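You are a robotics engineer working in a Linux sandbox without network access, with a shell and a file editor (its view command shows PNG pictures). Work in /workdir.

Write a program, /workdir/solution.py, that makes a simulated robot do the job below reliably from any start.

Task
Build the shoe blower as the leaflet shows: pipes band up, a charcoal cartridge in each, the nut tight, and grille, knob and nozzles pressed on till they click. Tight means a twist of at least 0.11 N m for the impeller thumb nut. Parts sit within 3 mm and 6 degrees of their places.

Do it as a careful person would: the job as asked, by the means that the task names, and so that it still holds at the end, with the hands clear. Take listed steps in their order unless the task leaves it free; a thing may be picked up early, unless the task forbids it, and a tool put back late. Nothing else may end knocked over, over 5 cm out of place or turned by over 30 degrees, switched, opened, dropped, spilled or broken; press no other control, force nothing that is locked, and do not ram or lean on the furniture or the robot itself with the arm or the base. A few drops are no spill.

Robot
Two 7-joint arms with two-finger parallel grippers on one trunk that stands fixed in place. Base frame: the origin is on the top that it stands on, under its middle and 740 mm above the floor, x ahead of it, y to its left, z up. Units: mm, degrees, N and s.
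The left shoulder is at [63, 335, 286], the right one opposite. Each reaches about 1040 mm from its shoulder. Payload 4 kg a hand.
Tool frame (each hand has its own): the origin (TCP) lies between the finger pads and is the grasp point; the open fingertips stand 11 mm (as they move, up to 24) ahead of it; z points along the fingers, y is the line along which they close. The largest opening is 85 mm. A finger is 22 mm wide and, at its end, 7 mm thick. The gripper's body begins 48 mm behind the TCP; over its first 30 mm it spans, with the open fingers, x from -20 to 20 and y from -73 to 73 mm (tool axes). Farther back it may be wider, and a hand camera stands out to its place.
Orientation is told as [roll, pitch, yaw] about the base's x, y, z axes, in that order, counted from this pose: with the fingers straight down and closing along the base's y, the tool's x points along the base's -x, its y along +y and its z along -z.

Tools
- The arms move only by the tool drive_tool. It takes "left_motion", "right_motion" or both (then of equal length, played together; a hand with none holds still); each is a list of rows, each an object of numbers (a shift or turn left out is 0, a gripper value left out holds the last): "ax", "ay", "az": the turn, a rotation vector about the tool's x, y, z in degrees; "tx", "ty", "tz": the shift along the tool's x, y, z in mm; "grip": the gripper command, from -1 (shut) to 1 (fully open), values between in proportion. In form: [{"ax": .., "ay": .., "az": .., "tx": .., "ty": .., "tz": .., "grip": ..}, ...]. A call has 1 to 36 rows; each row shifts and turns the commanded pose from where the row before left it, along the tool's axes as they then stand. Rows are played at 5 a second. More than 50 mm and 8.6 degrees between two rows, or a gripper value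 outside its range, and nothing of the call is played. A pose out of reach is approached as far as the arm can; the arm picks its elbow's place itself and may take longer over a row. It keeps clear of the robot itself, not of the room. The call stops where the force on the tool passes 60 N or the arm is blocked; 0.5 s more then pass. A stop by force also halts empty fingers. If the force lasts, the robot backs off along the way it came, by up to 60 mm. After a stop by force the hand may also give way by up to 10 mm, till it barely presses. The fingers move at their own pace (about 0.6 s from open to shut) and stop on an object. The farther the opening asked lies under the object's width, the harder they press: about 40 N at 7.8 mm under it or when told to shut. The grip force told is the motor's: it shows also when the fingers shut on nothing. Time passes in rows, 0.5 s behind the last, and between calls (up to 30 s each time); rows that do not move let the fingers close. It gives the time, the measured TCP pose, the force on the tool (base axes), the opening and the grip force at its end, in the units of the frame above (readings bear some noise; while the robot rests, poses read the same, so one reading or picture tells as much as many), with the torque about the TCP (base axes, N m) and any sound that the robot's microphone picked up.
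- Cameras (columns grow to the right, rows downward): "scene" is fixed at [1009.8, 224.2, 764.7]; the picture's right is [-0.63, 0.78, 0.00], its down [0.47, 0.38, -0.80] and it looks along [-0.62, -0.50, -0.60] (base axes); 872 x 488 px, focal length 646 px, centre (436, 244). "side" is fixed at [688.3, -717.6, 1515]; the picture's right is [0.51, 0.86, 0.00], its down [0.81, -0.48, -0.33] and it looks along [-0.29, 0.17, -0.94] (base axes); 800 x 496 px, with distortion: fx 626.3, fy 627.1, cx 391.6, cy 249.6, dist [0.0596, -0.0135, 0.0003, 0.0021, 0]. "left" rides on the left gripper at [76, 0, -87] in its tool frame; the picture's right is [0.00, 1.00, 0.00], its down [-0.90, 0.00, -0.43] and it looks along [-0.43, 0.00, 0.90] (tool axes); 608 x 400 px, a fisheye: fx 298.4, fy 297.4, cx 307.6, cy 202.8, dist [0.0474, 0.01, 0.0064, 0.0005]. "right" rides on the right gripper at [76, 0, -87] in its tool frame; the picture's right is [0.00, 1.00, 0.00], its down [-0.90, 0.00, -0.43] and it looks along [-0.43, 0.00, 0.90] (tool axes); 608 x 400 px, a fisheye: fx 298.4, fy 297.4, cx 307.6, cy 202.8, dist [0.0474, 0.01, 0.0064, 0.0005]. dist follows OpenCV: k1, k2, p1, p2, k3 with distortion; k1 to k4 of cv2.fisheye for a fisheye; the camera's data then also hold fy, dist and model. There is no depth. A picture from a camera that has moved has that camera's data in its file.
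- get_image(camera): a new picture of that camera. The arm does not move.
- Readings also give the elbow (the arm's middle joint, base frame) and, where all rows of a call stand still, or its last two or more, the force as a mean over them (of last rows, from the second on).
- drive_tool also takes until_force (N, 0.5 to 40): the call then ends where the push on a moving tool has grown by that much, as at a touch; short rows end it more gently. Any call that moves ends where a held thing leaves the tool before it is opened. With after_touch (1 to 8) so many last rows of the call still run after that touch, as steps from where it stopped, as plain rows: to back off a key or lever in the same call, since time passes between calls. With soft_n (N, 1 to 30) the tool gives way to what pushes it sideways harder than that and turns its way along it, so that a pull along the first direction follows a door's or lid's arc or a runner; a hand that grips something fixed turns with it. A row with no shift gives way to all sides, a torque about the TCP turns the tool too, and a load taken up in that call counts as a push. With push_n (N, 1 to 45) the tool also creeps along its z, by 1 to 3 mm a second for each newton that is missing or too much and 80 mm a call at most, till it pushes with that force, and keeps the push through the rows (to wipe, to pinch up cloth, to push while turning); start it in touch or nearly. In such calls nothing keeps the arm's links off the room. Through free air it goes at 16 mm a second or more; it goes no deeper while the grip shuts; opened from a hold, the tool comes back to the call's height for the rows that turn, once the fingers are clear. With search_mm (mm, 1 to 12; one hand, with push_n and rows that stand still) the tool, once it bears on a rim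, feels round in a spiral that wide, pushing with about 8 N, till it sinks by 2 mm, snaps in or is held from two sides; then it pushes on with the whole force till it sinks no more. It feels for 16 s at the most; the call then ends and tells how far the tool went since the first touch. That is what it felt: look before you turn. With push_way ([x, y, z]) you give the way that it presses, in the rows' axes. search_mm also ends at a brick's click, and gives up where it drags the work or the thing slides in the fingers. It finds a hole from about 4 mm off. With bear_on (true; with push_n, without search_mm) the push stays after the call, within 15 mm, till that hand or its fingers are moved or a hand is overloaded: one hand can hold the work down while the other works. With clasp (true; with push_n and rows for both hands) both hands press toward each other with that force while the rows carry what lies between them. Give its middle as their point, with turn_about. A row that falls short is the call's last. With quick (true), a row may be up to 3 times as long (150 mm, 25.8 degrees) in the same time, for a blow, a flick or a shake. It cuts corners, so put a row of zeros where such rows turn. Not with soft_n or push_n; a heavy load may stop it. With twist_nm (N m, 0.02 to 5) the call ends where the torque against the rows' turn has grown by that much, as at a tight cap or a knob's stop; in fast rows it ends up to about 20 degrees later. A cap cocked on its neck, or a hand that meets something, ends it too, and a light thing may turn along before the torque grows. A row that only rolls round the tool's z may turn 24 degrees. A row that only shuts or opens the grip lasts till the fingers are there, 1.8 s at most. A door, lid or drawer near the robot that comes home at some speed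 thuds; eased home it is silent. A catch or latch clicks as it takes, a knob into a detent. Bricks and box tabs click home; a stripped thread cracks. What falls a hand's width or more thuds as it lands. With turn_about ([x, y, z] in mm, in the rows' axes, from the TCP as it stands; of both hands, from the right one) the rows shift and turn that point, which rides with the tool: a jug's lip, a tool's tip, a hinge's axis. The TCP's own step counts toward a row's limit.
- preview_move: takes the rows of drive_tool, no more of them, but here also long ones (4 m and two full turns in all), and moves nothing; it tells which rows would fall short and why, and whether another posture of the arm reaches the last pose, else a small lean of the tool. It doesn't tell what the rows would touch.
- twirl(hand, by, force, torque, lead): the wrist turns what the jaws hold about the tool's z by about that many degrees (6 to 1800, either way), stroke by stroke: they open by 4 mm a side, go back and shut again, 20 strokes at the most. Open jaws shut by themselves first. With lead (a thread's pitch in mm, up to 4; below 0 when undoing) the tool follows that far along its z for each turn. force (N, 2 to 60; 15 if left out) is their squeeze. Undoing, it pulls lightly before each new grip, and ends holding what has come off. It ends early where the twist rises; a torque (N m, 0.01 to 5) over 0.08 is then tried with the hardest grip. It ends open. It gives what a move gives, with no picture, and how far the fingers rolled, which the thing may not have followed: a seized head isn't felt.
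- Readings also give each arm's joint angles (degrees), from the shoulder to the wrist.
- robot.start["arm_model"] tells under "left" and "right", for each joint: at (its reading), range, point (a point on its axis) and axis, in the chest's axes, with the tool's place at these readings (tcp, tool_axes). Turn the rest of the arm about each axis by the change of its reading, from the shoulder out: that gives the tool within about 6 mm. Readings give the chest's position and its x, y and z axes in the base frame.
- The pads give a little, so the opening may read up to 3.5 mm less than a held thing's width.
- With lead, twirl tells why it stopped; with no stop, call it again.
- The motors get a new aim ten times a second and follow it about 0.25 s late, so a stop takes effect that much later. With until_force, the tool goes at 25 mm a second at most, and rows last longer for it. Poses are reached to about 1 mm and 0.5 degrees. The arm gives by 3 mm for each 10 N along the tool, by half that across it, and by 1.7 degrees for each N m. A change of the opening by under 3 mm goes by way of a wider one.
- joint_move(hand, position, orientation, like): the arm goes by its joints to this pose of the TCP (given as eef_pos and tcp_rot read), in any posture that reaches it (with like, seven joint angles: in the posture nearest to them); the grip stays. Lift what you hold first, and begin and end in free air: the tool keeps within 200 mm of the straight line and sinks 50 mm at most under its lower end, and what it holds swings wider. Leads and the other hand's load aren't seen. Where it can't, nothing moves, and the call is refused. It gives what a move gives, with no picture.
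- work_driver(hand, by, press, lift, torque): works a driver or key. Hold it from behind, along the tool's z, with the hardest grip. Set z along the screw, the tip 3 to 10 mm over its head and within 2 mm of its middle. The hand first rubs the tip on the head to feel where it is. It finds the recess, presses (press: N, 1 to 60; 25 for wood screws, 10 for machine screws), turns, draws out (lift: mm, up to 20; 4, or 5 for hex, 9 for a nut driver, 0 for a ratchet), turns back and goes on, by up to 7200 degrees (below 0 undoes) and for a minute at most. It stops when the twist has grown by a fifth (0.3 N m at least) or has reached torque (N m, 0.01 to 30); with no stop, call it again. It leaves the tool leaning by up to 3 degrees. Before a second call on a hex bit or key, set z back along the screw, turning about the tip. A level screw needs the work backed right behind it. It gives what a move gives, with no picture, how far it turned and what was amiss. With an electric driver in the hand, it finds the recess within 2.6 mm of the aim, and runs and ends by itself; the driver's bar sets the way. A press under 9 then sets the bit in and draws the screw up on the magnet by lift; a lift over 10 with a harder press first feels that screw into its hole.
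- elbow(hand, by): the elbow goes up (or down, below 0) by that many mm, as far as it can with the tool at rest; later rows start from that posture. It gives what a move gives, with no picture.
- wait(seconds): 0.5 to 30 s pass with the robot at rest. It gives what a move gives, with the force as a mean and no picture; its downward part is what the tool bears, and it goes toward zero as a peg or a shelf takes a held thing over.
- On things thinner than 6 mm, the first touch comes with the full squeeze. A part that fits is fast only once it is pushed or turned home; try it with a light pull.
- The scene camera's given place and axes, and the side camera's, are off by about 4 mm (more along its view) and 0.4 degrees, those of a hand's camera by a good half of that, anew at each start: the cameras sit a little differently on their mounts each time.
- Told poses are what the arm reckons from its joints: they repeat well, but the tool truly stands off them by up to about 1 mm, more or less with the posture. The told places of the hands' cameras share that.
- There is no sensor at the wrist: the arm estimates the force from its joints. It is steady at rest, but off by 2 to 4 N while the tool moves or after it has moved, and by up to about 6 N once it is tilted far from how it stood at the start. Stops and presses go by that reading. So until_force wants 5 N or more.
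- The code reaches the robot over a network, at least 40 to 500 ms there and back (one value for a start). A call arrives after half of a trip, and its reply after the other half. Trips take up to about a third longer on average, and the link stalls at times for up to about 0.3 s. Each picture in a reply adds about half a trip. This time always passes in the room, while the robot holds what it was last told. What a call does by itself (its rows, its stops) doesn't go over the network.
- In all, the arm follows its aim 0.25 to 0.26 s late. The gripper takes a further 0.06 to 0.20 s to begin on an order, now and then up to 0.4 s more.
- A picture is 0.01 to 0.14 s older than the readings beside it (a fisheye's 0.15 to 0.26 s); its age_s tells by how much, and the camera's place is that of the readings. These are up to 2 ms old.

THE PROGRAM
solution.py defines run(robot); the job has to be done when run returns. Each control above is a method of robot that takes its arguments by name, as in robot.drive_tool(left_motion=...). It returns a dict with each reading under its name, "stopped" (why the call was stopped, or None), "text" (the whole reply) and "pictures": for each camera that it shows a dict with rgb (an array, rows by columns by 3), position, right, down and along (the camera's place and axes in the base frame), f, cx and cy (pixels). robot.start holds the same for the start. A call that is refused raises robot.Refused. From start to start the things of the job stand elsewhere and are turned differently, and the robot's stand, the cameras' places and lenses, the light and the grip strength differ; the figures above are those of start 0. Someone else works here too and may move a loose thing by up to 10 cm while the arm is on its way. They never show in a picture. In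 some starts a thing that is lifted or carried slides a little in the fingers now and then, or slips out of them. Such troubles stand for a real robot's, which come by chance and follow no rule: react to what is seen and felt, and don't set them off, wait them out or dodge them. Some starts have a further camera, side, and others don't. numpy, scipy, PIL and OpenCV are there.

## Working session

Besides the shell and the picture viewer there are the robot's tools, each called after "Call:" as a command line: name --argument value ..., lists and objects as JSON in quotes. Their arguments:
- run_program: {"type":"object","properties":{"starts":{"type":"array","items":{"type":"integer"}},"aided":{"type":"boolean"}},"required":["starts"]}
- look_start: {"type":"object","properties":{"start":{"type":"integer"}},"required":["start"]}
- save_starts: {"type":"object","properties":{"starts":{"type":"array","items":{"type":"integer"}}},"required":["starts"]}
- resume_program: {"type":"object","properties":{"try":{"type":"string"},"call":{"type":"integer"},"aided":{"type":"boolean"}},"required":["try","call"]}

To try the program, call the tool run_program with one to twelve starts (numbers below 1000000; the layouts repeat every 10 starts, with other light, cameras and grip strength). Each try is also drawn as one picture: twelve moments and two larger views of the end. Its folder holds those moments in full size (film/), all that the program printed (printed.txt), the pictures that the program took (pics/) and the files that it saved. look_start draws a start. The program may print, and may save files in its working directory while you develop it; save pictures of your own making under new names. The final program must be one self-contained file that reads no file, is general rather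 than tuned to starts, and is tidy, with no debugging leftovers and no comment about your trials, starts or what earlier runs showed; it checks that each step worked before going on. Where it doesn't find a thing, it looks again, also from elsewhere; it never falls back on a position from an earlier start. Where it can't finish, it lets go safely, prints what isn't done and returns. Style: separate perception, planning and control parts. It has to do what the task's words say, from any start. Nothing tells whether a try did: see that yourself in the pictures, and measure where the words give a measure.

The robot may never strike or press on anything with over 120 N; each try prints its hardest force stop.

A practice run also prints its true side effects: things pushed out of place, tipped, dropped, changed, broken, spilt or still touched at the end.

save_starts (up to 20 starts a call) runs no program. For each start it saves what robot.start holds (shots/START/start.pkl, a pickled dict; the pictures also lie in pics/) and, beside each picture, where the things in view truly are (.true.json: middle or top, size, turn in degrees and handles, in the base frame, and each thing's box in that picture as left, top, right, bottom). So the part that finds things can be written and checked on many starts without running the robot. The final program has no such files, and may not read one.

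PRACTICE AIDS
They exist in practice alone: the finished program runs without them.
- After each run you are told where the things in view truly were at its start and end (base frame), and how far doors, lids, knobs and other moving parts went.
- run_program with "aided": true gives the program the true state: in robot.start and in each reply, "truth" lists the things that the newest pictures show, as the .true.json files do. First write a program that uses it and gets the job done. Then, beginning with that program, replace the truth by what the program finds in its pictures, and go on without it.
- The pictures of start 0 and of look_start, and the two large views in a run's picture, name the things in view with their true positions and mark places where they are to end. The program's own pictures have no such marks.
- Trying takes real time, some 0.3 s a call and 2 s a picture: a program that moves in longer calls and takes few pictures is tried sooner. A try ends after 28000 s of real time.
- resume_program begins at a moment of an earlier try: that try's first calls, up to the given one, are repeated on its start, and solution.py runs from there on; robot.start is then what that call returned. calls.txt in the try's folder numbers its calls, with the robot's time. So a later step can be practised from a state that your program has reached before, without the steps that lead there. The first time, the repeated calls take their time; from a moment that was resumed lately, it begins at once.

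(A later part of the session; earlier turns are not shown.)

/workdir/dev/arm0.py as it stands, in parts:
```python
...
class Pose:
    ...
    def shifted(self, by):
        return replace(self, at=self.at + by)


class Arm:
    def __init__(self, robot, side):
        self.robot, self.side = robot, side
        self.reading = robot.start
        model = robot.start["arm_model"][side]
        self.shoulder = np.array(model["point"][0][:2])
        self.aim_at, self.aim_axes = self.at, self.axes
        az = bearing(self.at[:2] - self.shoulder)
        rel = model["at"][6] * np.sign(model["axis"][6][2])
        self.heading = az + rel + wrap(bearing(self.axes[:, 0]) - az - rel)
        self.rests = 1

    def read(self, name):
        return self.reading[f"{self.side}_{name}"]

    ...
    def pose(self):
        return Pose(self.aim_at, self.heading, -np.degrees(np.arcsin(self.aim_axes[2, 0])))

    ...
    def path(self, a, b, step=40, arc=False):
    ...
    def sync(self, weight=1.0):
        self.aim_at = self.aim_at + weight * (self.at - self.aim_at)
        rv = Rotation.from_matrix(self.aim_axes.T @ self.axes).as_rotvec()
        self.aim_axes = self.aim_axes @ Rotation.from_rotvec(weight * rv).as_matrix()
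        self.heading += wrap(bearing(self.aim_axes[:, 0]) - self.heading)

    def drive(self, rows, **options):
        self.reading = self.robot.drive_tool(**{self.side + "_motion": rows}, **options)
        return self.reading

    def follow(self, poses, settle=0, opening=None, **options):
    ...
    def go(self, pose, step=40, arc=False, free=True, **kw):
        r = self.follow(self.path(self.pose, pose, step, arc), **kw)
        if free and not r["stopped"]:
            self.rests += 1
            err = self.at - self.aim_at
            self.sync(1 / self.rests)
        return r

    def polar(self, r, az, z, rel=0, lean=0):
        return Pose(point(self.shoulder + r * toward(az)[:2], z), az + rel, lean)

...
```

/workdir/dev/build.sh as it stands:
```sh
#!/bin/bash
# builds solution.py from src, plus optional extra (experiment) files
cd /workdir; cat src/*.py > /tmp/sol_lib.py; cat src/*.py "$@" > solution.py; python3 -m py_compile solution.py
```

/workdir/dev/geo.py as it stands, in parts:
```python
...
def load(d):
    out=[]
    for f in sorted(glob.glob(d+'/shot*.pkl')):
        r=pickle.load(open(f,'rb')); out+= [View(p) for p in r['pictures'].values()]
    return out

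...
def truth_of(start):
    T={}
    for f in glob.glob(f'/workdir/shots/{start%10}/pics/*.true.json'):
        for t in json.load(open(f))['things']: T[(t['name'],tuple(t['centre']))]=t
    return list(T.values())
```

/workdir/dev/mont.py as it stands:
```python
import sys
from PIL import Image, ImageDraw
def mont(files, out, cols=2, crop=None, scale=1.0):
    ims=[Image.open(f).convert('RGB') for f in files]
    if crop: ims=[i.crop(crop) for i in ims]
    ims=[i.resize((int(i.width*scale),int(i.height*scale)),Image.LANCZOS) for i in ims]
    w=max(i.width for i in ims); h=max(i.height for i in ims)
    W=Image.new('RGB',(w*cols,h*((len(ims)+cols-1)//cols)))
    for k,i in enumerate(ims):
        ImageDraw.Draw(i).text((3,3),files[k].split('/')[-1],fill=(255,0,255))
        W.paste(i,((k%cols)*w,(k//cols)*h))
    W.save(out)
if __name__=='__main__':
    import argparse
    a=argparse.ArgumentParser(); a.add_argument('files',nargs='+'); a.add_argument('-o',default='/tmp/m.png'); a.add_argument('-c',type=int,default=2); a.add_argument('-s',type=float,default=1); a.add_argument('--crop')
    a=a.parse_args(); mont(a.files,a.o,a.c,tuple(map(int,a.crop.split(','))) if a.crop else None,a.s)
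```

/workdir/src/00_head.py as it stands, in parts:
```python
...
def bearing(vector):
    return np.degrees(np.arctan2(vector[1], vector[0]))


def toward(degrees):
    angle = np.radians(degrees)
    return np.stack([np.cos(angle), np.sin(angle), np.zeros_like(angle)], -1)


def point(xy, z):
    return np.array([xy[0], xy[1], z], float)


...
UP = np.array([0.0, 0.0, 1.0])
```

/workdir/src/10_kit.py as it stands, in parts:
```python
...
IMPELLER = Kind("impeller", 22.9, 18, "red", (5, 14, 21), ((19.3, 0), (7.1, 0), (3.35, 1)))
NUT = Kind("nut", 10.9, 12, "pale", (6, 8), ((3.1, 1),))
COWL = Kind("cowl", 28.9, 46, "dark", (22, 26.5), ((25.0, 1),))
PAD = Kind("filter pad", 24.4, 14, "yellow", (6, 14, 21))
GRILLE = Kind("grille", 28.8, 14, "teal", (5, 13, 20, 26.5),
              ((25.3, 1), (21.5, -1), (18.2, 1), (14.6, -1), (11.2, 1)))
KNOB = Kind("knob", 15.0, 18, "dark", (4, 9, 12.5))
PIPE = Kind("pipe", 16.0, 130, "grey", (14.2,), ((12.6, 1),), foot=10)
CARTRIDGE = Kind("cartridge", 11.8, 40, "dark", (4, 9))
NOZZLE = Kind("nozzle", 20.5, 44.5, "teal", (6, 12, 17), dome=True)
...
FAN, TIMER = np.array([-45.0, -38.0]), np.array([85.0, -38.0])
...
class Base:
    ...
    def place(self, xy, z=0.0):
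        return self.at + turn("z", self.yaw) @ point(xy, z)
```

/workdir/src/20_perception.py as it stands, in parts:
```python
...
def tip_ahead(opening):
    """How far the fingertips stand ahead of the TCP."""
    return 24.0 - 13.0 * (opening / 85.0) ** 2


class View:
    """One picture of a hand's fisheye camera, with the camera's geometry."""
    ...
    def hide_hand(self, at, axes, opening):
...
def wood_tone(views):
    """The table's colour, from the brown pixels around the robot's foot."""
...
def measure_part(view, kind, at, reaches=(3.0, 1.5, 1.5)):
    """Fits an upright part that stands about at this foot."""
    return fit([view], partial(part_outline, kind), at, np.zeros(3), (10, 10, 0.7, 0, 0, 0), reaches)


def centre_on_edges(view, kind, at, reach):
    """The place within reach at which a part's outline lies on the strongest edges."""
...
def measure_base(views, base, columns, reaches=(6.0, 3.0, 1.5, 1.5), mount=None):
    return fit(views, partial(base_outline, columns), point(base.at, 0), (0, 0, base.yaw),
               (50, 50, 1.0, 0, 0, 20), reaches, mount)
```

```bash
cd /workdir && python3 -c "
import sys; sys.path.insert(0,'dev')
from geo import *
for t in truth_of(7): print({k:v for k,v in t.items() if k not in('box',)})
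" | cut -c1-400; tail -n 60 runs/005_start0/solution.py; head -c 1500 runs/005_start0/calls.txt
```

```text
{'name': 'blower base', 'centre': [443.0, -175.0, 45.0], 'size': [310.0, 167.0, 90.0], 'yaw': 132.0, 'tilt': 0, 'foot_top_z': [0.0, 90.0]}
{'name': 'fan impeller', 'centre': [680.0, -240.0, 9.0], 'size': [46.0, 46.0, 18.0], 'yaw': 120.0, 'tilt': 0, 'foot_top_z': [0.0, 18.0]}
{'name': 'fan cowl', 'centre': [599.0, -315.0, 23.0], 'size': [58.0, 58.0, 46.0], 'yaw': 126.0, 'tilt': 0, 'foot_top_z': [0.0, 46.0]}
{'name': 'filter pad', 'centre': [523.0, -409.0, 7.0], 'size': [49.0, 49.0, 14.0], 'yaw': 128.0, 'tilt': 0, 'foot_top_z': [0.0, 14.0]}
{'name': 'air pipe', 'centre': [242.0, -166.0, 75.0], 'size': [32.0, 32.0, 130.0], 'yaw': 143.0, 'tilt': 0, 'foot_top_z': [10.0, 140.0]}
{'name': 'charcoal cartridge', 'centre': [318.0, -28.0, 20.0], 'size': [24.0, 24.0, 40.0], 'yaw': 150.0, 'tilt': 0, 'foot_top_z': [0.0, 40.0]}
{'name': 'air pipe', 'centre': [190.0, -127.0, 75.0], 'size': [32.0, 32.0, 130.0], 'yaw': 143.0, 'tilt': 0, 'foot_top_z': [10.0, 140.0]}
{'name': 'charcoal cartridge', 'centre': [326.0, 49.0, 20.0], 'size': [24.0, 24.0, 40.0], 'yaw': 110.0, 'tilt': 0, 'foot_top_z': [0.0, 40.0]}
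{'name': 'air pipe', 'centre': [139.0, -88.0, 75.0], 'size': [32.0, 32.0, 130.0], 'yaw': 143.0, 'tilt': 0, 'foot_top_z': [10.0, 140.0]}
{'name': 'charcoal cartridge', 'centre': [276.0, 140.0, 20.0], 'size': [24.0, 24.0, 40.0], 'yaw': 114.0, 'tilt': 0, 'foot_top_z': [0.0, 40.0]}
{'name': 'air pipe', 'centre': [87.0, -49.0, 75.0], 'size': [32.0, 32.0, 130.0], 'yaw': 143.0, 'tilt': 0, 'foot_top_z': [10.0, 140.0]}
{'name': 'charcoal cartridge', 'centre': [131.0, 107.0, 20.0], 'size': [24.0, 24.0, 40.0], 'yaw': 111.0, 'tilt': 0, 'foot_top_z': [0.0, 40.0]}
{'name': 'impeller thumb nut', 'centre': [697.0, -314.0, 6.0], 'size': [22.0, 22.0, 12.0], 'yaw': 112.0, 'tilt': 0, 'foot_top_z': [0.0, 12.0]}
{'name': 'intake grille', 'centre': [413.0, -368.0, 7.0], 'size': [58.0, 58.0, 14.0], 'yaw': 119.0, 'tilt': 0, 'foot_top_z': [0.0, 14.0]}
{'name': 'timer knob', 'centre': [447.0, -447.0, 9.0], 'size': [30.0, 30.0, 18.0], 'yaw': 150.0, 'tilt': 0, 'foot_top_z': [0.0, 18.0]}
{'name': 'air nozzle', 'centre': [249.0, -59.0, 22.0], 'size': [41.0, 41.0, 44.0], 'yaw': 122.0, 'tilt': 0, 'foot_top_z': [0.0, 45.0]}
    def sync(self, weight=1.0):
        self.aim_at = self.aim_at + weight * (self.at - self.aim_at)
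        rv = Rotation.from_matrix(self.aim_axes.T @ self.axes).as_rotvec()
        self.aim_axes = self.aim_axes @ Rotation.from_rotvec(weight * rv).as_matrix()
        self.heading += wrap(bearing(self.aim_axes[:, 0]) - self.heading)

    def drive(self, rows, **options):
        self.reading = self.robot.drive_tool(**{self.side + "_motion": rows}, **options)
        return self.reading

    def follow(self, poses, settle=0, opening=None, **options):
        poses = poses + [poses[-1]] * settle
        for k in range(0, len(poses), 36):
            chunk = poses[k:k + 36]
            rows = self.rows(chunk)
            if opening is not None: rows[0]["grip"] = opening / 42.5 - 1
            r = self.drive(rows, **options)
            if r["stopped"]:
                self.sync(); self.rests = 0
                return r
            self.aim_at, self.aim_axes, self.heading = chunk[-1].at, chunk[-1].axes, chunk[-1].heading
        return r

    def go(self, pose, step=40, arc=False, free=True, **kw):
        r = self.follow(self.path(self.pose, pose, step, arc), **kw)
        if free and not r["stopped"]:
            self.rests += 1
            err = self.at - self.aim_at
            self.sync(1 / self.rests)
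        return r

    def polar(self, r, az, z, rel=0, lean=0):
        return Pose(point(self.shoulder + r * toward(az)[:2], z), az + rel, lean)

    def say(self, tag=''):
        print(tag, self.read('eef_pos'), 'aim', self.aim_at.round(1), self.read('tcp_rot'), 'F', self.read('ft_force'), 'op', self.read('opening'), self.read('grasp_force'), 'q', self.read('joint angles'), self.reading['stopped'], self.reading['clock'])
import pickle
def run(robot):
    R, L = Arm(robot,'right'), Arm(robot,'left')
    shots=[]; truth={}
    def pic(cam,tag):
        r=robot.get_image(camera=cam); shots.append((tag,r['pictures'][cam]))
        for t in r.get('truth',[]): truth[(t['name'],tuple(t['centre']))]=t
    for t in robot.start['truth']: truth[(t['name'],tuple(t['centre']))]=t
    L.go(L.polar(330,25,400,-90),arc=True); L.say('park')
    R.go(replace(R.pose,at=point(R.at,max(R.at[2],330))))
    for r,az,z,rel in [(400,-55,330,-60),(400,-55,330,0),(400,0,330,0),(400,50,330,0),(550,25,280,0),(550,-25,280,0),(250,-45,330,0),(250,50,330,0)]:
        R.go(R.polar(r,az,z,rel),arc=True,settle=1); R.say('survey'); pic('right','survey')
    pic('scene','scene')
    done=set()
    for (n,c),t in sorted(truth.items(),key=lambda k:bearing(np.array(k[0][1][:2])-R.shoulder)):
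        if n in done or n=='blower base': continue
        done.add(n)
        d=np.array(c[:2])-R.shoulder; r=np.linalg.norm(d); az=bearing(d)
        R.go(replace(R.pose,at=point(R.at,max(R.at[2],200))))
        z=t['foot_top_z'][1]+(90 if n!='air pipe' else 100)
        p=R.polar(r-(20 if r>260 else 0),az,max(z,200),0,0 if r>260 else 15)
        R.go(p,arc=True)
        R.go(replace(p,at=point(p.at,z)),settle=1); R.say(n); pic('right',n)
    pickle.dump((shots,list(truth.values())),open('data.pkl','wb'))
1 4.3 s drive_tool
2 5.1 s drive_tool
3 7.6 s drive_tool
4 7.7 s get_image
5 10.1 s drive_tool
6 10.1 s get_image
7 12.9 s drive_tool
8 13.0 s get_image
9 15.6 s drive_tool
10 15.6 s get_image
11 18.0 s drive_tool
12 18.1 s get_image
13 22.0 s drive_tool
14 22.0 s get_image
15 25.4 s drive_tool
16 25.4 s get_image
17 28.6 s drive_tool
18 28.7 s get_image
19 28.8 s get_image
20 29.5 s drive_tool
21 33.7 s drive_tool
22 35.0 s drive_tool
23 35.1 s get_image
24 36.4 s drive_tool
25 37.6 s drive_tool
26 38.9 s drive_tool
27 39.0 s get_image
28 40.2 s drive_tool
29 42.1 s drive_tool
30 43.4 s drive_tool
31 43.5 s get_image
32 45.4 s drive_tool
33 46.8 s drive_tool
34 47.9 s drive_tool
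35 48.0 s get_image
36 49.0 s drive_tool
37 50.1 s drive_tool
38 51.5 s drive_tool
39 51.5 s get_image
40 52.7 s drive_tool
41 53.8 s drive_tool
42 55.2 s drive_tool
43 55.2 s get_image
44 56.4 s drive_tool
45 59.5 s drive_tool
46 60.6 s drive_tool
47 60.7 s get_image
48 61.7 s drive_tool
49 63.6 s drive_tool
50 64.7 s drive_tool
51 64.8 s get_image
52 65.8 s drive_tool
53 66.9 s drive_tool
54 67.9 s drive_tool
55 67.9 s get_image
```

```bash
cd /workdir && python3 dev/mont.py runs/003_start7/pics/0{02,04,07,09,12,15,17,21,23}_right.png -c 3 -s 0.9
```

```text
(no output)
```

View /tmp/m.png

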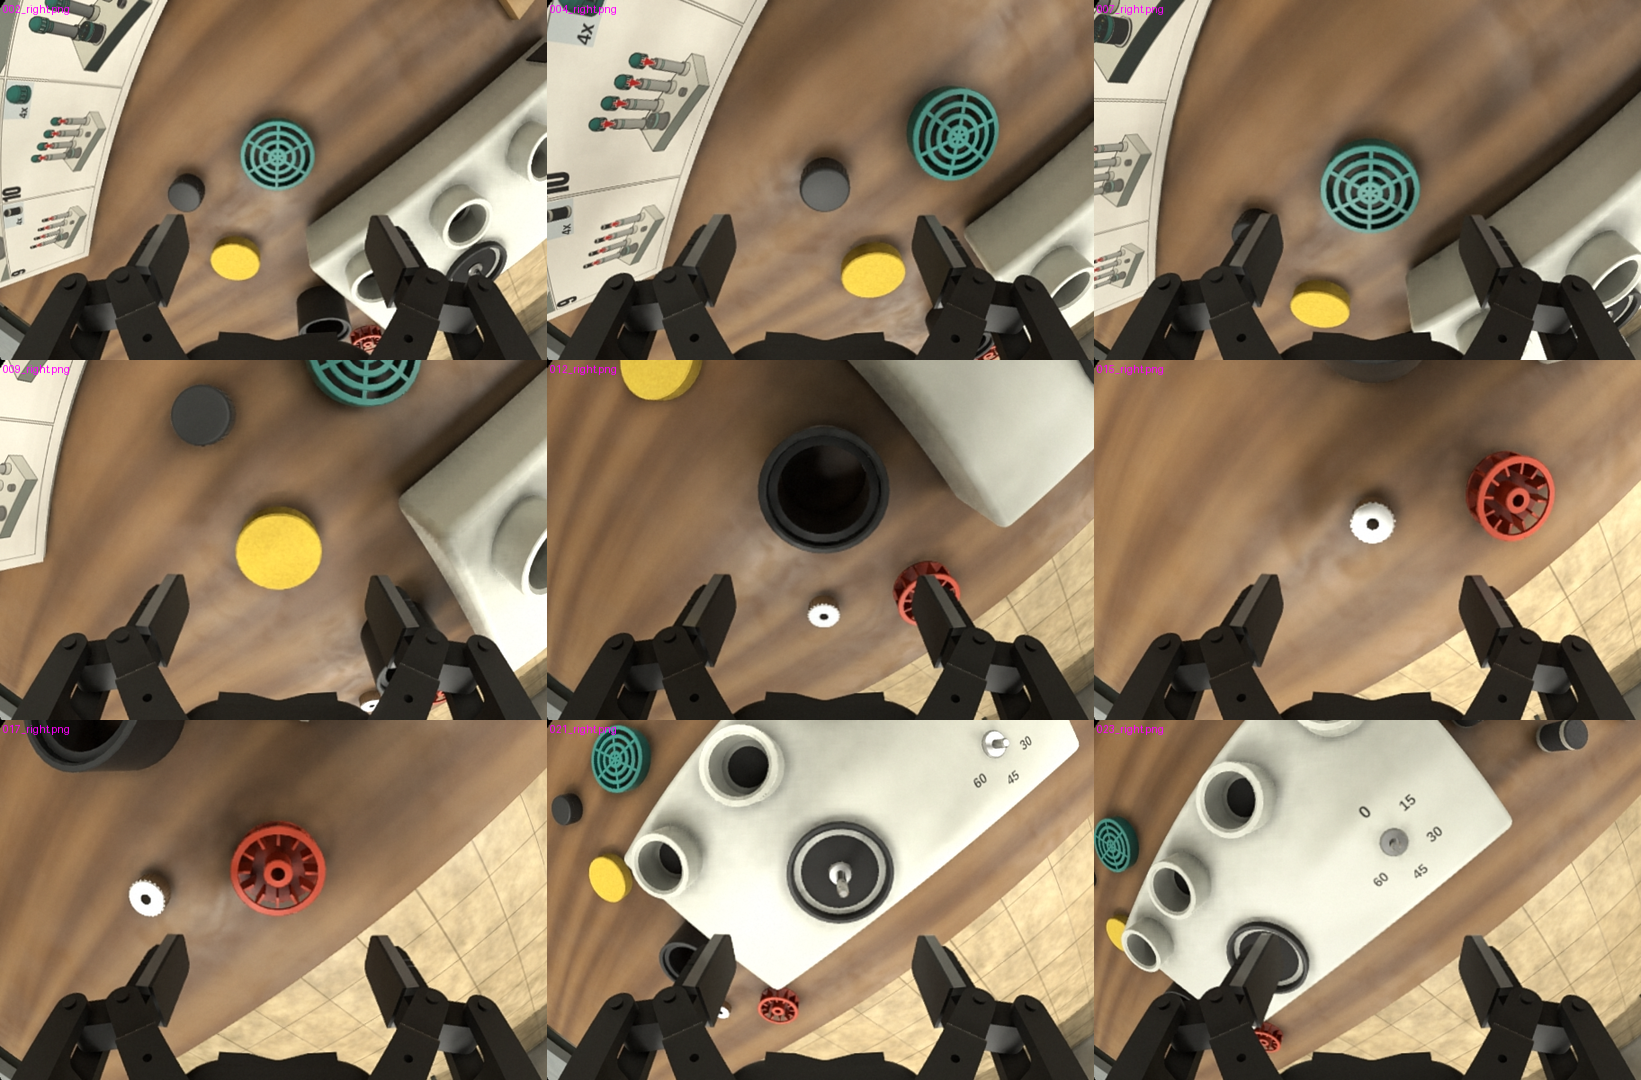

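```bash
cd /workdir && cat > dev/x0.py <<'EOF'
import pickle
np.set_printoptions(precision=2,suppress=True,linewidth=200)
LOG=open('log.txt','w')
def log(*a): print(*a,file=LOG,flush=True)
NAMES={'fan impeller':IMPELLER,'impeller thumb nut':NUT,'fan cowl':COWL,'filter pad':PAD,'intake grille':GRILLE,'timer knob':KNOB,'air pipe':PIPE,'charcoal cartridge':CARTRIDGE,'air nozzle':NOZZLE}
class X:
    def __init__(s,robot):
        s.robot=robot; s.R=Arm(robot,'right'); s.L=Arm(robot,'left'); s.mount=np.zeros(6); s.wood=np.array([.35,-.4,4.6]); s.n=0
        s.truth=robot.start.get('truth',[]); s.cols=[]
    def say(s,tag,text=False):
        R=s.R; r=R.reading
        log(f"{tag:14s} t={r['clock']:.1f} at",R.at,'aim-at',(R.aim_at-R.at).round(1),'F',R.read('ft_force'),'T',R.read('torque'),'op',R.read('opening'),R.read('grasp_force'),'|',r['stopped'],{k:v for k,v in r.items() if not k.startswith(('left','right','chest')) and k not in('text','pictures','truth','clock','stopped','arm_model')})
        if text: log('      TEXT',' / '.join(l for l in r['text'].split('\n') if not l.startswith(('left_','right_','chest'))))
    def look(s,tag='',hide=True):
        r=s.robot.get_image(camera='right'); v=View(r['pictures']['right'],s.mount,s.wood)
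        if hide: v.hide_hand(s.R.at,s.R.axes,s.R.read('opening'))
        s.last=r.get('truth',[]); s.n+=1
        pickle.dump(dict(pic=r['pictures']['right'],at=s.R.at,axes=s.R.axes,op=s.R.read('opening'),tag=tag,truth=s.last,mount=s.mount),open(f'v{s.n:03d}_{tag}.pkl','wb'))
        return v
    def tell(s,*names):
        for t in s.last:
            if any(n in t['name'] for n in names): log('      truth',{k:v for k,v in t.items() if k not in('box','size')})
    def grip(s,op):
        s.R.drive([{'grip':op/42.5-1}])
    def over(s,at,z,heading,back=0,lean=0,opening=None):
        R=s.R; p=Pose(point(at,z)-back*toward(heading),heading,lean)
        top=max(z,R.aim_at[2],200)
        ps=R.path(R.pose,replace(R.pose,at=point(R.aim_at,top)))+R.path(replace(R.pose,at=point(R.aim_at,top)),replace(p,at=point(p.at,top)),arc=True)+R.path(replace(p,at=point(p.at,top)),p)
        R.follow(ps,settle=2,opening=opening); R.rests+=1; R.sync(1/R.rests)
    def az(s,at): return bearing(at[:2]-s.R.shoulder)
    def calibrate(s):
        t=[t for t in s.truth if t['name']=='blower base'][0]; s.base=Base(point(t['centre'],0),t['yaw'])
        V=[]
        for rel in (-135,-45,45,135):
            s.over(s.base.at,190,s.az(s.base.at)+rel,back=0); V.append(s.look('cal'))
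        f=measure_base(V,s.base,[],mount=np.zeros(6)); s.mount=f.mount; s.base=Base(f.at,f.angles[2]); log('cal',f)
        s.wood=wood_tone(V)
    def rebase(s,v):
        f=measure_base([v],s.base,s.cols,(3,1.5,1.5)); s.base=Base(f.at,f.angles[2]); log('   base',f.at,f.angles[2].round(2),round(f.support,2),round(f.seen,2))
    def pick(s,kind,at,z,heading,op_close=0,wide=16,lean=0):
        R=s.R; op=min(85,2*kind.radius+wide)
        s.over(at,kind.foot+kind.height+70,heading,back=10,opening=85,lean=lean); v=s.look('see_'+kind.name[:4])
        f=measure_part(v,kind,centre_on_edges(v,kind,at,4.5)); log('   part',kind.name,f.at,round(f.support,2))
        R.go(Pose(point(f.at,kind.foot+kind.height+35),heading,lean),opening=op)
        R.go(Pose(point(f.at,z),heading,lean),step=10,settle=1,free=False); s.say('down'); s.look('down_'+kind.name[:4])
        s.grip(op_close); s.say('shut'); s.look('shut_'+kind.name[:4])
        R.go(R.pose.shifted(UP*(kind.height+30)),step=15,settle=1,free=False); s.say('up'); s.look('up_'+kind.name[:4]); s.tell(kind.name)
        return f.at
    def where(s,kind,k=0):
        t=[t for t in s.truth if NAMES.get(t['name']) is kind][k]; return point(t['centre'],kind.foot)
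EOF
cat > /tmp/e1.py <<'EOF'
def run(robot):
    x=X(robot); R,L=x.R,x.L
    L.go(L.polar(330,25,400,-90),arc=True)
    x.calibrate()
    spot=np.array([330,-450,0.])
    for op in (85,70,55,40,25,10,0):
        if op==85: x.over(spot,45,x.az(spot),opening=op)
        x.grip(op); x.say(f'op{op}')
        R.go(R.pose.shifted(-UP*(R.aim_at[2]-2)),step=2,until_force=6,free=False); x.say('touch',op==85)
        R.drive([{}]*3); x.say('rest')
        R.go(Pose(point(spot,35),R.heading),step=10,settle=2,free=False); x.say('up')
    at=x.where(IMPELLER); h=x.az(at)
    x.pick(IMPELLER,at,25,h,op_close=40)
    fan=x.base.place(FAN); h=x.az(fan)
    x.over(fan,135,h); x.rebase(x.look('hover')); fan=x.base.place(FAN)
    R.go(Pose(point(fan,120),h),settle=2,free=False); x.say('above'); x.look('above'); x.tell('impeller')
    R.go(Pose(point(fan,70),h),step=2,until_force=6,free=False); x.say('touch',True); x.look('in'); x.tell('impeller')
    R.drive([{}]*3,push_n=10,search_mm=4); x.say('search',True); R.sync(); x.look('in2'); x.tell('impeller')
    x.grip(62); R.go(Pose(point(fan,150),h),step=20,settle=2,free=False); x.say('up'); x.look('done'); x.tell('impeller')
EOF
dev/build.sh dev/arm0.py dev/x0.py /tmp/e1.py
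```

```text
(no output)
```

Call:
run_program --starts '[7]' --aided true

```text
start 7: the program ran to its end; ended at 106 s after 58 calls; force stops 0; side effects: none; picture: runs/006_start7/film.png
truly, at the start (base frame, mm): blower base middle [443.0, -175.0, 45.0], turned 132.0 degrees; fan impeller middle [680.0, -240.0, 9.0], turned 120.0 degrees; fan cowl middle [599.0, -315.0, 23.0], turned 126.0 degrees; filter pad middle [523.0, -409.0, 7.0], turned 128.0 degrees; air pipe middle [242.0, -166.0, 75.0], turned 143.0 degrees; charcoal cartridge middle [318.0, -28.0, 20.0], turned 150.0 degrees; air pipe middle [190.0, -127.0, 75.0], turned 143.0 degrees; charcoal cartridge middle [326.0, 49.0, 20.0], turned 110.0 degrees; air pipe middle [139.0, -88.0, 75.0], turned 143.0 degrees; charcoal cartridge middle [276.0, 140.0, 20.0], turned 114.0 degrees; air pipe middle [87.0, -49.0, 75.0], turned 143.0 degrees; charcoal cartridge middle [131.0, 107.0, 20.0], turned 111.0 degrees; impeller thumb nut middle [697.0, -314.0, 6.0], turned 112.0 degrees; intake grille middle [413.0, -368.0, 7.0], turned 119.0 degrees; timer knob middle [447.0, -447.0, 9.0], turned 150.0 degrees; air nozzle middle [249.0, -59.0, 22.0], turned 122.0 degrees
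truly, at the end (base frame, mm): blower base middle [443.0, -175.0, 45.0], turned 132.0 degrees; fan impeller middle [501.0, -182.0, 70.0], turned 130.0 degrees; fan cowl middle [599.0, -315.0, 23.0], turned 126.0 degrees; filter pad middle [523.0, -409.0, 7.0], turned 128.0 degrees; air pipe middle [242.0, -166.0, 75.0], turned 143.0 degrees; charcoal cartridge middle [318.0, -28.0, 20.0], turned 150.0 degrees; air pipe middle [190.0, -127.0, 75.0], turned 143.0 degrees; charcoal cartridge middle [326.0, 49.0, 20.0], turned 110.0 degrees; air pipe middle [139.0, -88.0, 75.0], turned 143.0 degrees; charcoal cartridge middle [276.0, 140.0, 20.0], turned 114.0 degrees; air pipe middle [87.0, -49.0, 75.0], turned 143.0 degrees; charcoal cartridge middle [131.0, 107.0, 20.0], turned 111.0 degrees; impeller thumb nut middle [697.0, -314.0, 6.0], turned 112.0 degrees; intake grille middle [413.0, -368.0, 7.0], turned 119.0 degrees; timer knob middle [447.0, -447.0, 9.0], turned 150.0 degrees; air nozzle middle [249.0, -59.0, 22.0], turned 122.0 degrees
```

```bash
cd /workdir && cut -c1-700 runs/006_start7/log.txt; ls runs/006_start7/pics | grep png; python3 dev/mont.py $(ls runs/006_start7/pics/*right.png | tail -n 9) -c 3 -s 0.9
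```

```text
cal Fit(at=array([ 442.95, -173.92,   -0.22]), angles=array([  0.  ,   0.  , 132.14]), mount=array([ 0.21,  3.65, -0.02, -0.37, -0.01, -0.05]), support=np.float64(0.9184347006129184), seen=0.8844870725604671)
op85           t=29.0 at [ 329.6 -449.8   45.3] aim-at [ 0.3 -0.2 -0.2] F [-1.7, 0.5, -1.7] T [0.05, 0.05, 0.03] op 85.2 0.0 | None {}
touch          t=30.8 at [ 330.  -449.3   38.9] aim-at [0. 0. 0.] F [-0.5, 1.9, -0.7] T [0.04, -0.08, -0.06] op 85.2 0.1 | stopped in row 5 (right hand): the force on the tool changed by as much as was asked; the commanded pose now lies on the row's line, as far along as the tool got {'stopped in row 5 (right hand)': "the force on the tool changed by as much as was asked; the commanded pose now lies on the row's line, as far along as the tool got"}
      TEXT clock: 30.8 / right joints allow a turn about the tool's z of: [250.0, -250.0] / stopped in row 5 (right hand): the force on the tool changed by as much as was asked; the commanded pose now lies on the row's line, as far along as the tool got
rest           t=32.1 at [ 330.1 -449.4   39.1] aim-at [-0.1  0.1 -0.2] F [-0.6, 2.0, -1.1] T [0.03, -0.03, -0.06] op 85.2 0.1 | None {}
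up             t=33.5 at [ 330.5 -450.4   35.7] aim-at [-0.5  0.4 -0.7] F [0.4, 1.5, 1.6] T [-0.01, -0.19, 0.21] op 85.6 0.8 | None {}
op70           t=34.6 at [ 329.7 -450.4   34.4] aim-at [0.3 0.4 0.6] F [-0.4, 0.2, -0.8] T [-0.07, 0.02, 0.12] op 70.4 0.0 | None {}
touch          t=36.6 at [ 329.9 -450.2   26.7] aim-at [0. 0. 0.] F [0.6, 3.3, 0.0] T [-0.2, -0.06, 0.04] op 70.4 0.1 | stopped in row 6 (right hand): the force on the tool changed by as much as was asked; the commanded pose now lies on the row's line, as far along as the tool got {'stopped in row 6 (right hand)': "the force on the tool changed by as much as was asked; the commanded pose now lies on the row's line, as far along as the tool got"}
rest           t=38.0 at [ 330.2 -450.    27.5] aim-at [-0.3 -0.2 -0.8] F [0.5, 3.6, 1.1] T [-0.14, 0.15, 0.19] op 70.0 0.0 | None {}
up             t=39.3 at [ 329.5 -450.5   35.3] aim-at [ 0.5  0.5 -0.3] F [-0.1, 0.9, -2.1] T [0.1, 0.04, 0.04] op 70.4 0.0 | None {}
op55           t=40.5 at [ 329.4 -450.5   35.2] aim-at [ 0.6  0.5 -0.2] F [0.0, 0.9, -2.0] T [0.1, 0.08, 0.01] op 55.2 0.1 | None {}
touch          t=43.4 at [ 330.  -449.9   19.8] aim-at [0. 0. 0.] F [0.2, 0.5, 1.6] T [0.17, 0.21, 0.29] op 55.2 0.2 | stopped in row 11 (right hand): the force on the tool changed by as much as was asked; the commanded pose now lies on the row's line, as far along as the tool got {'stopped in row 11 (right hand)': "the force on the tool changed by as much as was asked; the commanded pose now lies on the row's line, as far along as the tool got"}
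rest           t=44.7 at [ 330.  -449.9   19.9] aim-at [ 0.   0.  -0.1] F [0.0, 0.6, 1.1] T [0.17, 0.2, 0.29] op 55.2 0.1 | None {}
up             t=46.3 at [ 329.8 -450.1   35. ] aim-at [0.2 0.1 0. ] F [-0.7, 0.1, -1.3] T [0.08, -0.16, 0.26] op 55.2 0.1 | None {}
op40           t=47.6 at [ 329.8 -450.1   34.9] aim-at [0.2 0.1 0.1] F [-0.8, 0.1, -1.1] T [0.17, -0.19, 0.31] op 40.4 0.0 | None {}
touch          t=50.2 at [ 330.1 -450.5   22.4] aim-at [0. 0. 0.] F [-0.7, 0.1, 0.8] T [0.08, -0.06, 0.15] op 40.4 0.2 | stopped in row 9 (right hand): the force on the tool changed by as much as was asked; the commanded pose now lies on the row's line, as far along as the tool got {'stopped in row 9 (right hand)': "the force on the tool changed by as much as was asked; the commanded pose now lies on the row's line, as far along as the tool got"}
rest           t=51.5 at [ 330.  -450.4   22.5] aim-at [ 0.1 -0.1 -0.1] F [-0.9, 0.0, 0.5] T [0.12, -0.07, 0.08] op 40.4 0.2 | None {}
up             t=53.0 at [ 329.6 -449.8   34.8] aim-at [ 0.4 -0.2  0.2] F [-0.8, 1.5, -0.8] T [0.0, -0.16, -0.15] op 40.4 0.0 | None {}
op25           t=54.4 at [ 329.5 -449.8   34.7] aim-at [ 0.5 -0.2  0.3] F [-1.0, 1.2, -0.8] T [0.04, -0.12, -0.16] op 25.2 0.0 | None {}
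touch          t=56.8 at [ 330.  -449.4   23.5] aim-at [0. 0. 0.] F [-0.9, 1.4, 1.4] T [-0.08, -0.22, 0.1] op 25.2 0.0 | stopped in row 8 (right hand): the force on the tool changed by as much as was asked; the commanded pose now lies on the row's line, as far along as the tool got {'stopped in row 8 (right hand)': "the force on the tool changed by as much as was asked; the commanded pose now lies on the row's line, as far along as the tool got"}
rest           t=58.1 at [ 330.  -449.5   23.5] aim-at [0.  0.1 0. ] F [-1.1, 1.7, 0.9] T [-0.14, -0.22, 0.08] op 25.2 0.1 | None {}
up             t=59.6 at [ 329.7 -450.8   35.2] aim-at [ 0.3  0.8 -0.2] F [0.6, 0.9, -0.8] T [0.05, 0.18, 0.1] op 25.2 0.0 | None {}
op10           t=60.8 at [ 329.6 -450.8   35.2] aim-at [ 0.4  0.8 -0.2] F [0.9, 0.8, -0.7] T [0.01, 0.12, 0.01] op 10.4 0.0 | None {}
touch          t=63.2 at [ 330.2 -451.    24.4] aim-at [0. 0. 0.] F [1.2, 1.7, 0.5] T [-0.02, 0.25, 0.14] op 10.4 0.1 | stopped in row 9 (right hand): the force on the tool changed by as much as was asked; the commanded pose now lies on the row's line, as far along as the tool got {'stopped in row 9 (right hand)': "the force on the tool changed by as much as was asked; the commanded pose now lies on the row's line, as far along as the tool got"}
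rest           t=64.5 at [ 330.1 -450.9   24.4] aim-at [ 0.1 -0.1  0. ] F [1.0, 1.3, -0.3] T [0.06, 0.26, 0.1] op 10.4 0.1 | None {}
up             t=66.1 at [ 329.8 -449.2   34.7] aim-at [ 0.2 -0.8  0.3] F [0.2, 1.4, -2.2] T [-0.07, -0.02, 0.1] op 10.4 0.0 | None {}
op0            t=67.2 at [ 329.8 -449.2   34.7] aim-at [ 0.2 -0.8  0.3] F [0.4, 1.3, -2.1] T [-0.12, 0.01, 0.19] op 0.0 24.3 | None {}
touch          t=69.7 at [ 330.  -448.9   23.9] aim-at [0. 0. 0.] F [0.4, 0.6, 0.2] T [0.02, 0.03, 0.08] op 0.0 23.9 | stopped in row 8 (right hand): the force on the tool changed by as much as was asked; the commanded pose now lies on the row's line, as far along as the tool got {'stopped in row 8 (right hand)': "the force on the tool changed by as much as was asked; the commanded pose now lies on the row's line, as far along as the tool got"}
rest           t=71.0 at [ 330.  -449.    23.9] aim-at [0.  0.1 0. ] F [0.3, 0.3, -0.2] T [0.02, 0.0, 0.12] op 0.0 24.1 | None {}
up             t=72.5 at [ 329.2 -450.8   35. ] aim-at [0.8 0.8 0. ] F [0.2, 0.7, -1.5] T [0.0, 0.05, 0.1] op 0.0 24.0 | None {}
   part impeller [ 680.02 -240.3    -0.58] 0.92
down           t=81.1 at [ 680.1 -240.3   25.1] aim-at [-0.1 -0.  -0.1] F [-0.8, 0.2, 1.2] T [-0.08, -0.27, -0.08] op 62.0 0.0 | None {}
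shut           t=82.8 at [ 680.3 -240.3   25.6] aim-at [-0.3 -0.  -0.6] F [-1.2, 0.3, 1.1] T [-0.11, -0.34, -0.09] op 45.2 14.9 | None {}
up             t=84.9 at [ 679.7 -240.6   73. ] aim-at [0.3 0.3 0. ] F [-0.1, 0.9, -0.1] T [-0.06, 0.09, 0.07] op 45.2 14.8 | None {}
      truth {'name': 'fan impeller', 'centre': [680.0, -240.0, 57.0], 'yaw': 119.0, 'tilt': 0, 'foot_top_z': [48.0, 66.0]}
      truth {'name': 'impeller thumb nut', 'centre': [697.0, -314.0, 6.0], 'yaw': 112.0, 'tilt': 0, 'foot_top_z': [0.0, 12.0]}
   base [ 442.98 -173.43    0.04] 132.14 0.79 0.52
above          t=90.3 at [ 501.2 -181.3  120.1] aim-at [ 0.2 -0.  -0.1] F [-0.9, 0.9, 1.5] T [-0.05, -0.11, 0.07] op 45.2 14.9 | None {}
      truth {'name': 'fan impeller', 'centre': [501.0, -181.0, 104.0], 'yaw': 130.0, 'tilt': 0, 'foot_top_z': [94.0, 113.0]}
      truth {'name': 'impeller thumb nut', 'centre': [697.0, -314.0, 6.0], 'yaw': 112.0, 'tilt': 0, 'foot_top_z': [0.0, 12.0]}
touch          t=95.4 at [ 501.6 -181.2   86.5] aim-at [0. 0. 0.] F [-0.6, 1.2, 0.9] T [-0.06, -0.02, 0.04] op 45.2 14.8 | stopped in row 20 (right hand): the force on the tool changed by as much as was asked; the commanded pose now lies on the row's line, as far along as the tool got {'stopped in row 20 (right hand)': "the force on the tool changed by as much as was asked; the commanded pose now lies on the row's line, as far along as the tool got"}
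      TEXT clock: 95.4 / right joints allow a turn about the tool's z of: [230.0, -230.0] / stopped in row 20 (right hand): the force on the tool changed by as much as was asked; the commanded pose now lies on the row's line, as far along as the tool got
      truth {'name': 'fan impeller', 'centre': [502.0, -181.0, 70.0], 'yaw': 130.0, 'tilt': 0, 'foot_top_z': [61.0, 79.0]}
      truth {'name': 'impeller thumb nut', 'centre': [697.0, -314.0, 6.0], 'yaw': 112.0, 'tilt': 0, 'foot_top_z': [0.0, 12.0]}
search         t=102.4 at [ 501.2 -182.1   86.1] aim-at [0.4 0.9 0.4] F [1.3, 1.7, 0.8] T [0.08, 0.0, 0.13] op 44.8 14.1 | stopped in row 3 (right hand): it sank and bears again, or is held from two sides; the commanded pose is now the measured one {'the right tool went since the first touch': [-0.7, -0.9, -0.5], 'stopped in row 3 (right hand)': 'it sank and bears again, or is held from two sides; the commanded pose is now the measured one'}
      TEXT clock: 102.4 / right joints allow a turn about the tool's z of: [230.0, -230.0] / the right tool went since the first touch: [-0.7, -0.9, -0.5] / stopped in row 3 (right hand): it sank and bears again, or is held from two sides; the commanded pose is now the measured one
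      truth {'name': 'fan impeller', 'centre': [501.0, -182.0, 70.0], 'yaw': 130.0, 'tilt': 0, 'foot_top_z': [61.0, 79.0]}
      truth {'name': 'impeller thumb nut', 'centre': [697.0, -314.0, 6.0], 'yaw': 112.0, 'tilt': 0, 'foot_top_z': [0.0, 12.0]}
up             t=105.8 at [ 501.2 -181.1  149.9] aim-at [ 0.2 -0.2  0.1] F [-0.1, 0.3, -1.5] T [0.19, 0.09, 0.08] op 62.4 0.0 | None {}
      truth {'name': 'fan impeller', 'centre': [501.0, -182.0, 70.0], 'yaw': 130.0, 'tilt': 0, 'foot_top_z': [61.0, 79.0]}
      truth {'name': 'impeller thumb nut', 'centre': [697.0, -314.0, 6.0], 'yaw': 112.0, 'tilt': 0, 'foot_top_z': [0.0, 12.0]}
000_left.png
000_right.png
000_scene.png
000_side.png
004_right.png
006_right.png
009_right.png
011_right.png
051_right.png
054_right.png
057_right.png
059_right.png
062_right.png
064_right.png
067_right.png
070_right.png
073_right.png
```

View /tmp/m.png

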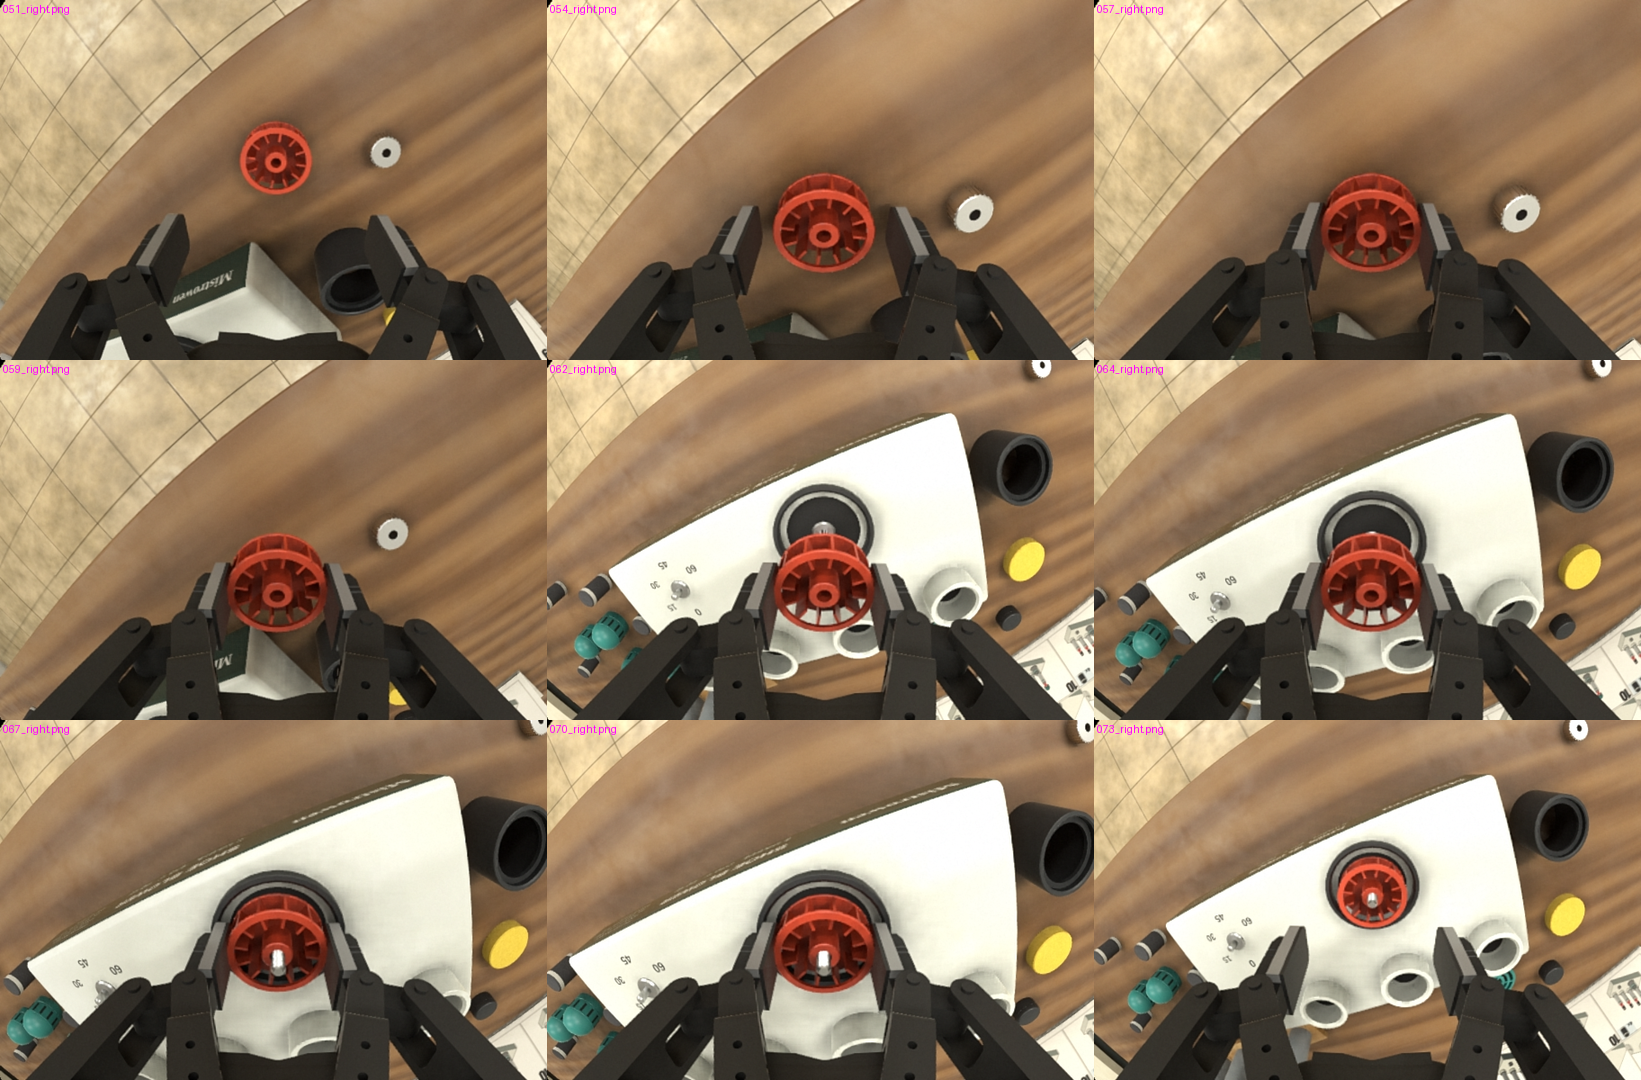

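```bash
cd /workdir && sed -i 's|return 24.0 - 13.0 \* (opening / 85.0) \*\* 2|return 24.3 - 13.3 * (opening / 85.0) ** 2.5|' src/20_perception.py
python3 - <<'EOF'
import re
s=open('/workdir/dev/x0.py').read()
s=s.replace("""'|',r['stopped'],{k:v for k,v in r.items() if not k.startswith(('left','right','chest'))""","""'|',(r['stopped'] or '').split(';')[0].replace('(right hand)','').replace('the force on the tool changed by as much as was asked','FORCE'),{k:v for k,v in r.items() if not k.startswith(('left','right','chest','stopped'))""")
open('/workdir/dev/x0.py','w').write(s)
s=open('/workdir/dev/arm0.py').read()
s=s.replace('''        model = robot.start["arm_model"][side]
        self.shoulder = np.array(model["point"][0][:2])
''','''        self.shoulder = np.array([60.,-330 if side=='right' else 330])
''').replace('''        rel = model["at"][6] * np.sign(model["axis"][6][2])
''','''        rel = -self.read("joint angles")[6]
''')
open('/workdir/dev/arm0.py','w').write(s)
import pickle
m=pickle.load(open('/workdir/shots/7/start.pkl','rb'))
print(m['arm_model']['right'], m['right_joint angles'], m['right_tcp_rot'], m['right_eef_pos'],m['chest position'], [k for k in m])
EOF
cat > /tmp/e2.py <<'EOF'
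def run(robot):
    x=X(robot); R,L=x.R,x.L
    log([k for k in robot.start]); log(R.heading)
    x.mount=np.array([ 0.21,  3.65, -0.02, -0.37, -0.01, -0.05]); x.base=Base(np.array([442.98,-173.43,0]),132.14)
    at=np.array([697.,-314,0]); h=x.az(at)
    x.pick(NUT,at,26,h,op_close=16)
    fan=x.base.place(FAN); h=x.az(fan)
    x.over(fan,135,h); x.rebase(x.look('hover')); fan=x.base.place(FAN)
    R.go(Pose(point(fan,124),h),settle=2,free=False); x.say('above'); x.look('above'); x.tell('nut')
    R.go(Pose(point(fan,90),h),step=1.5,until_force=9,free=False); x.say('touch'); x.look('in'); x.tell('nut')
    R.drive([{}]*3,push_n=10,search_mm=3); x.say('search'); R.sync(); x.look('in2'); x.tell('nut')
    for k in range(4):
        R.reading=robot.twirl(hand='right',by=360,force=15,torque=0.2,lead=1.0); x.say('twirl',True); x.look('tw'); x.tell('nut','imp','base')
EOF
dev/build.sh dev/arm0.py dev/x0.py /tmp/e2.py; tail -n 3 runs/006_start7/calls.txt
```

```text
{'at': [46.12, 18.36, 76.53, 88.48, -17.83, 87.17, -149.37], 'range': [[-175.0, 175.0], [-126.0, 126.0], [-175.0, 175.0], [2.0, 145.0], [-175.0, 175.0], [-117.0, 117.0], [-175.0, 175.0]], 'point': [[60.0, -330.0, -128.3], [63.9, -333.7, 0.0], [114.4, -290.4, 199.7], [163.3, -237.3, 397.4], [345.5, -338.1, 385.4], [436.7, -391.8, 380.3], [436.9, -391.8, 212.9]], 'axis': [[0.0, 0.0, 1.0], [-0.7208, 0.6932, 0.0], [-0.2183, -0.227, -0.9491], [0.4719, 0.8267, -0.3063], [-0.8597, 0.5085, 0.0482], [0.5091, 0.8607, -0.0006], [-0.0007, 0.0011, 1.0]], 'slides': [False, False, False, False, False, False, False], 'tcp': [437.0, -392.0, 70.8], 'tool_axes': [[-1.0, -0.0005, -0.0007], [-0.0005, 1.0, -0.0011], [0.0007, -0.0011, -1.0]]} [46.1, 18.4, 76.5, 88.5, -17.8, 87.2, -149.4] [-0.1, 0.0, 0.0] [437.0, -392.0, 356.6] [-0.0, -0.2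, 285.9] ['stopped', 'text', 'clock', 'left_eef_pos', 'left_tcp_rot', 'left_ft_force', 'left_torque', 'left_opening', 'left_grasp_force', 'left_joint angles', 'left_elbow', 'right_eef_pos', 'right_tcp_rot', 'right_ft_force', 'right_torque', 'right_opening', 'right_grasp_force', 'right_joint angles', 'right_elbow', 'chest position', 'chest axes', 'pictures', 'arm_model']
56 103.9 s drive_tool
57 105.8 s drive_tool
58 106.0 s get_image
```

```bash
cd /workdir && sed -i 's|rel = -self.read("joint angles")\[6\]|rel = self.read("joint angles")[6]|' dev/arm0.py && dev/build.sh dev/arm0.py dev/x0.py /tmp/e2.py
```

```text
(no output)
```

Call:
resume_program --try "006_start7" --call 57 --aided true

```text
start 7: the program ran to its end; ended at 259 s after 25 calls; force stops 0; side effects: none; picture: runs/007_start7/film.png
truly, at the start (base frame, mm): blower base middle [443.0, -175.0, 45.0], turned 132.0 degrees; fan impeller middle [680.0, -240.0, 9.0], turned 120.0 degrees; fan cowl middle [599.0, -315.0, 23.0], turned 126.0 degrees; filter pad middle [523.0, -409.0, 7.0], turned 128.0 degrees; air pipe middle [242.0, -166.0, 75.0], turned 143.0 degrees; charcoal cartridge middle [318.0, -28.0, 20.0], turned 150.0 degrees; air pipe middle [190.0, -127.0, 75.0], turned 143.0 degrees; charcoal cartridge middle [326.0, 49.0, 20.0], turned 110.0 degrees; air pipe middle [139.0, -88.0, 75.0], turned 143.0 degrees; charcoal cartridge middle [276.0, 140.0, 20.0], turned 114.0 degrees; air pipe middle [87.0, -49.0, 75.0], turned 143.0 degrees; charcoal cartridge middle [131.0, 107.0, 20.0], turned 111.0 degrees; impeller thumb nut middle [697.0, -314.0, 6.0], turned 112.0 degrees; intake grille middle [413.0, -368.0, 7.0], turned 119.0 degrees; timer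 knob middle [447.0, -447.0, 9.0], turned 150.0 degrees; air nozzle middle [249.0, -59.0, 22.0], turned 122.0 degrees
truly, at the end (base frame, mm): blower base middle [443.0, -175.0, 45.0], turned 132.0 degrees; fan impeller middle [502.0, -182.0, 70.0], turned 130.0 degrees; fan cowl middle [599.0, -315.0, 23.0], turned 126.0 degrees; filter pad middle [523.0, -409.0, 7.0], turned 128.0 degrees; air pipe middle [242.0, -166.0, 75.0], turned 143.0 degrees; charcoal cartridge middle [318.0, -28.0, 20.0], turned 150.0 degrees; air pipe middle [190.0, -127.0, 75.0], turned 143.0 degrees; charcoal cartridge middle [326.0, 49.0, 20.0], turned 110.0 degrees; air pipe middle [139.0, -88.0, 75.0], turned 143.0 degrees; charcoal cartridge middle [276.0, 140.0, 20.0], turned 114.0 degrees; air pipe middle [87.0, -49.0, 75.0], turned 143.0 degrees; charcoal cartridge middle [131.0, 107.0, 20.0], turned 111.0 degrees; impeller thumb nut middle [502.0, -182.0, 87.0], turned 123.0 degrees; intake grille middle [413.0, -368.0, 7.0], turned 119.0 degrees; timer knob middle [447.0, -447.0, 9.0], turned 150.0 degrees; air nozzle middle [249.0, -59.0, 22.0], turned 122.0 degrees
```

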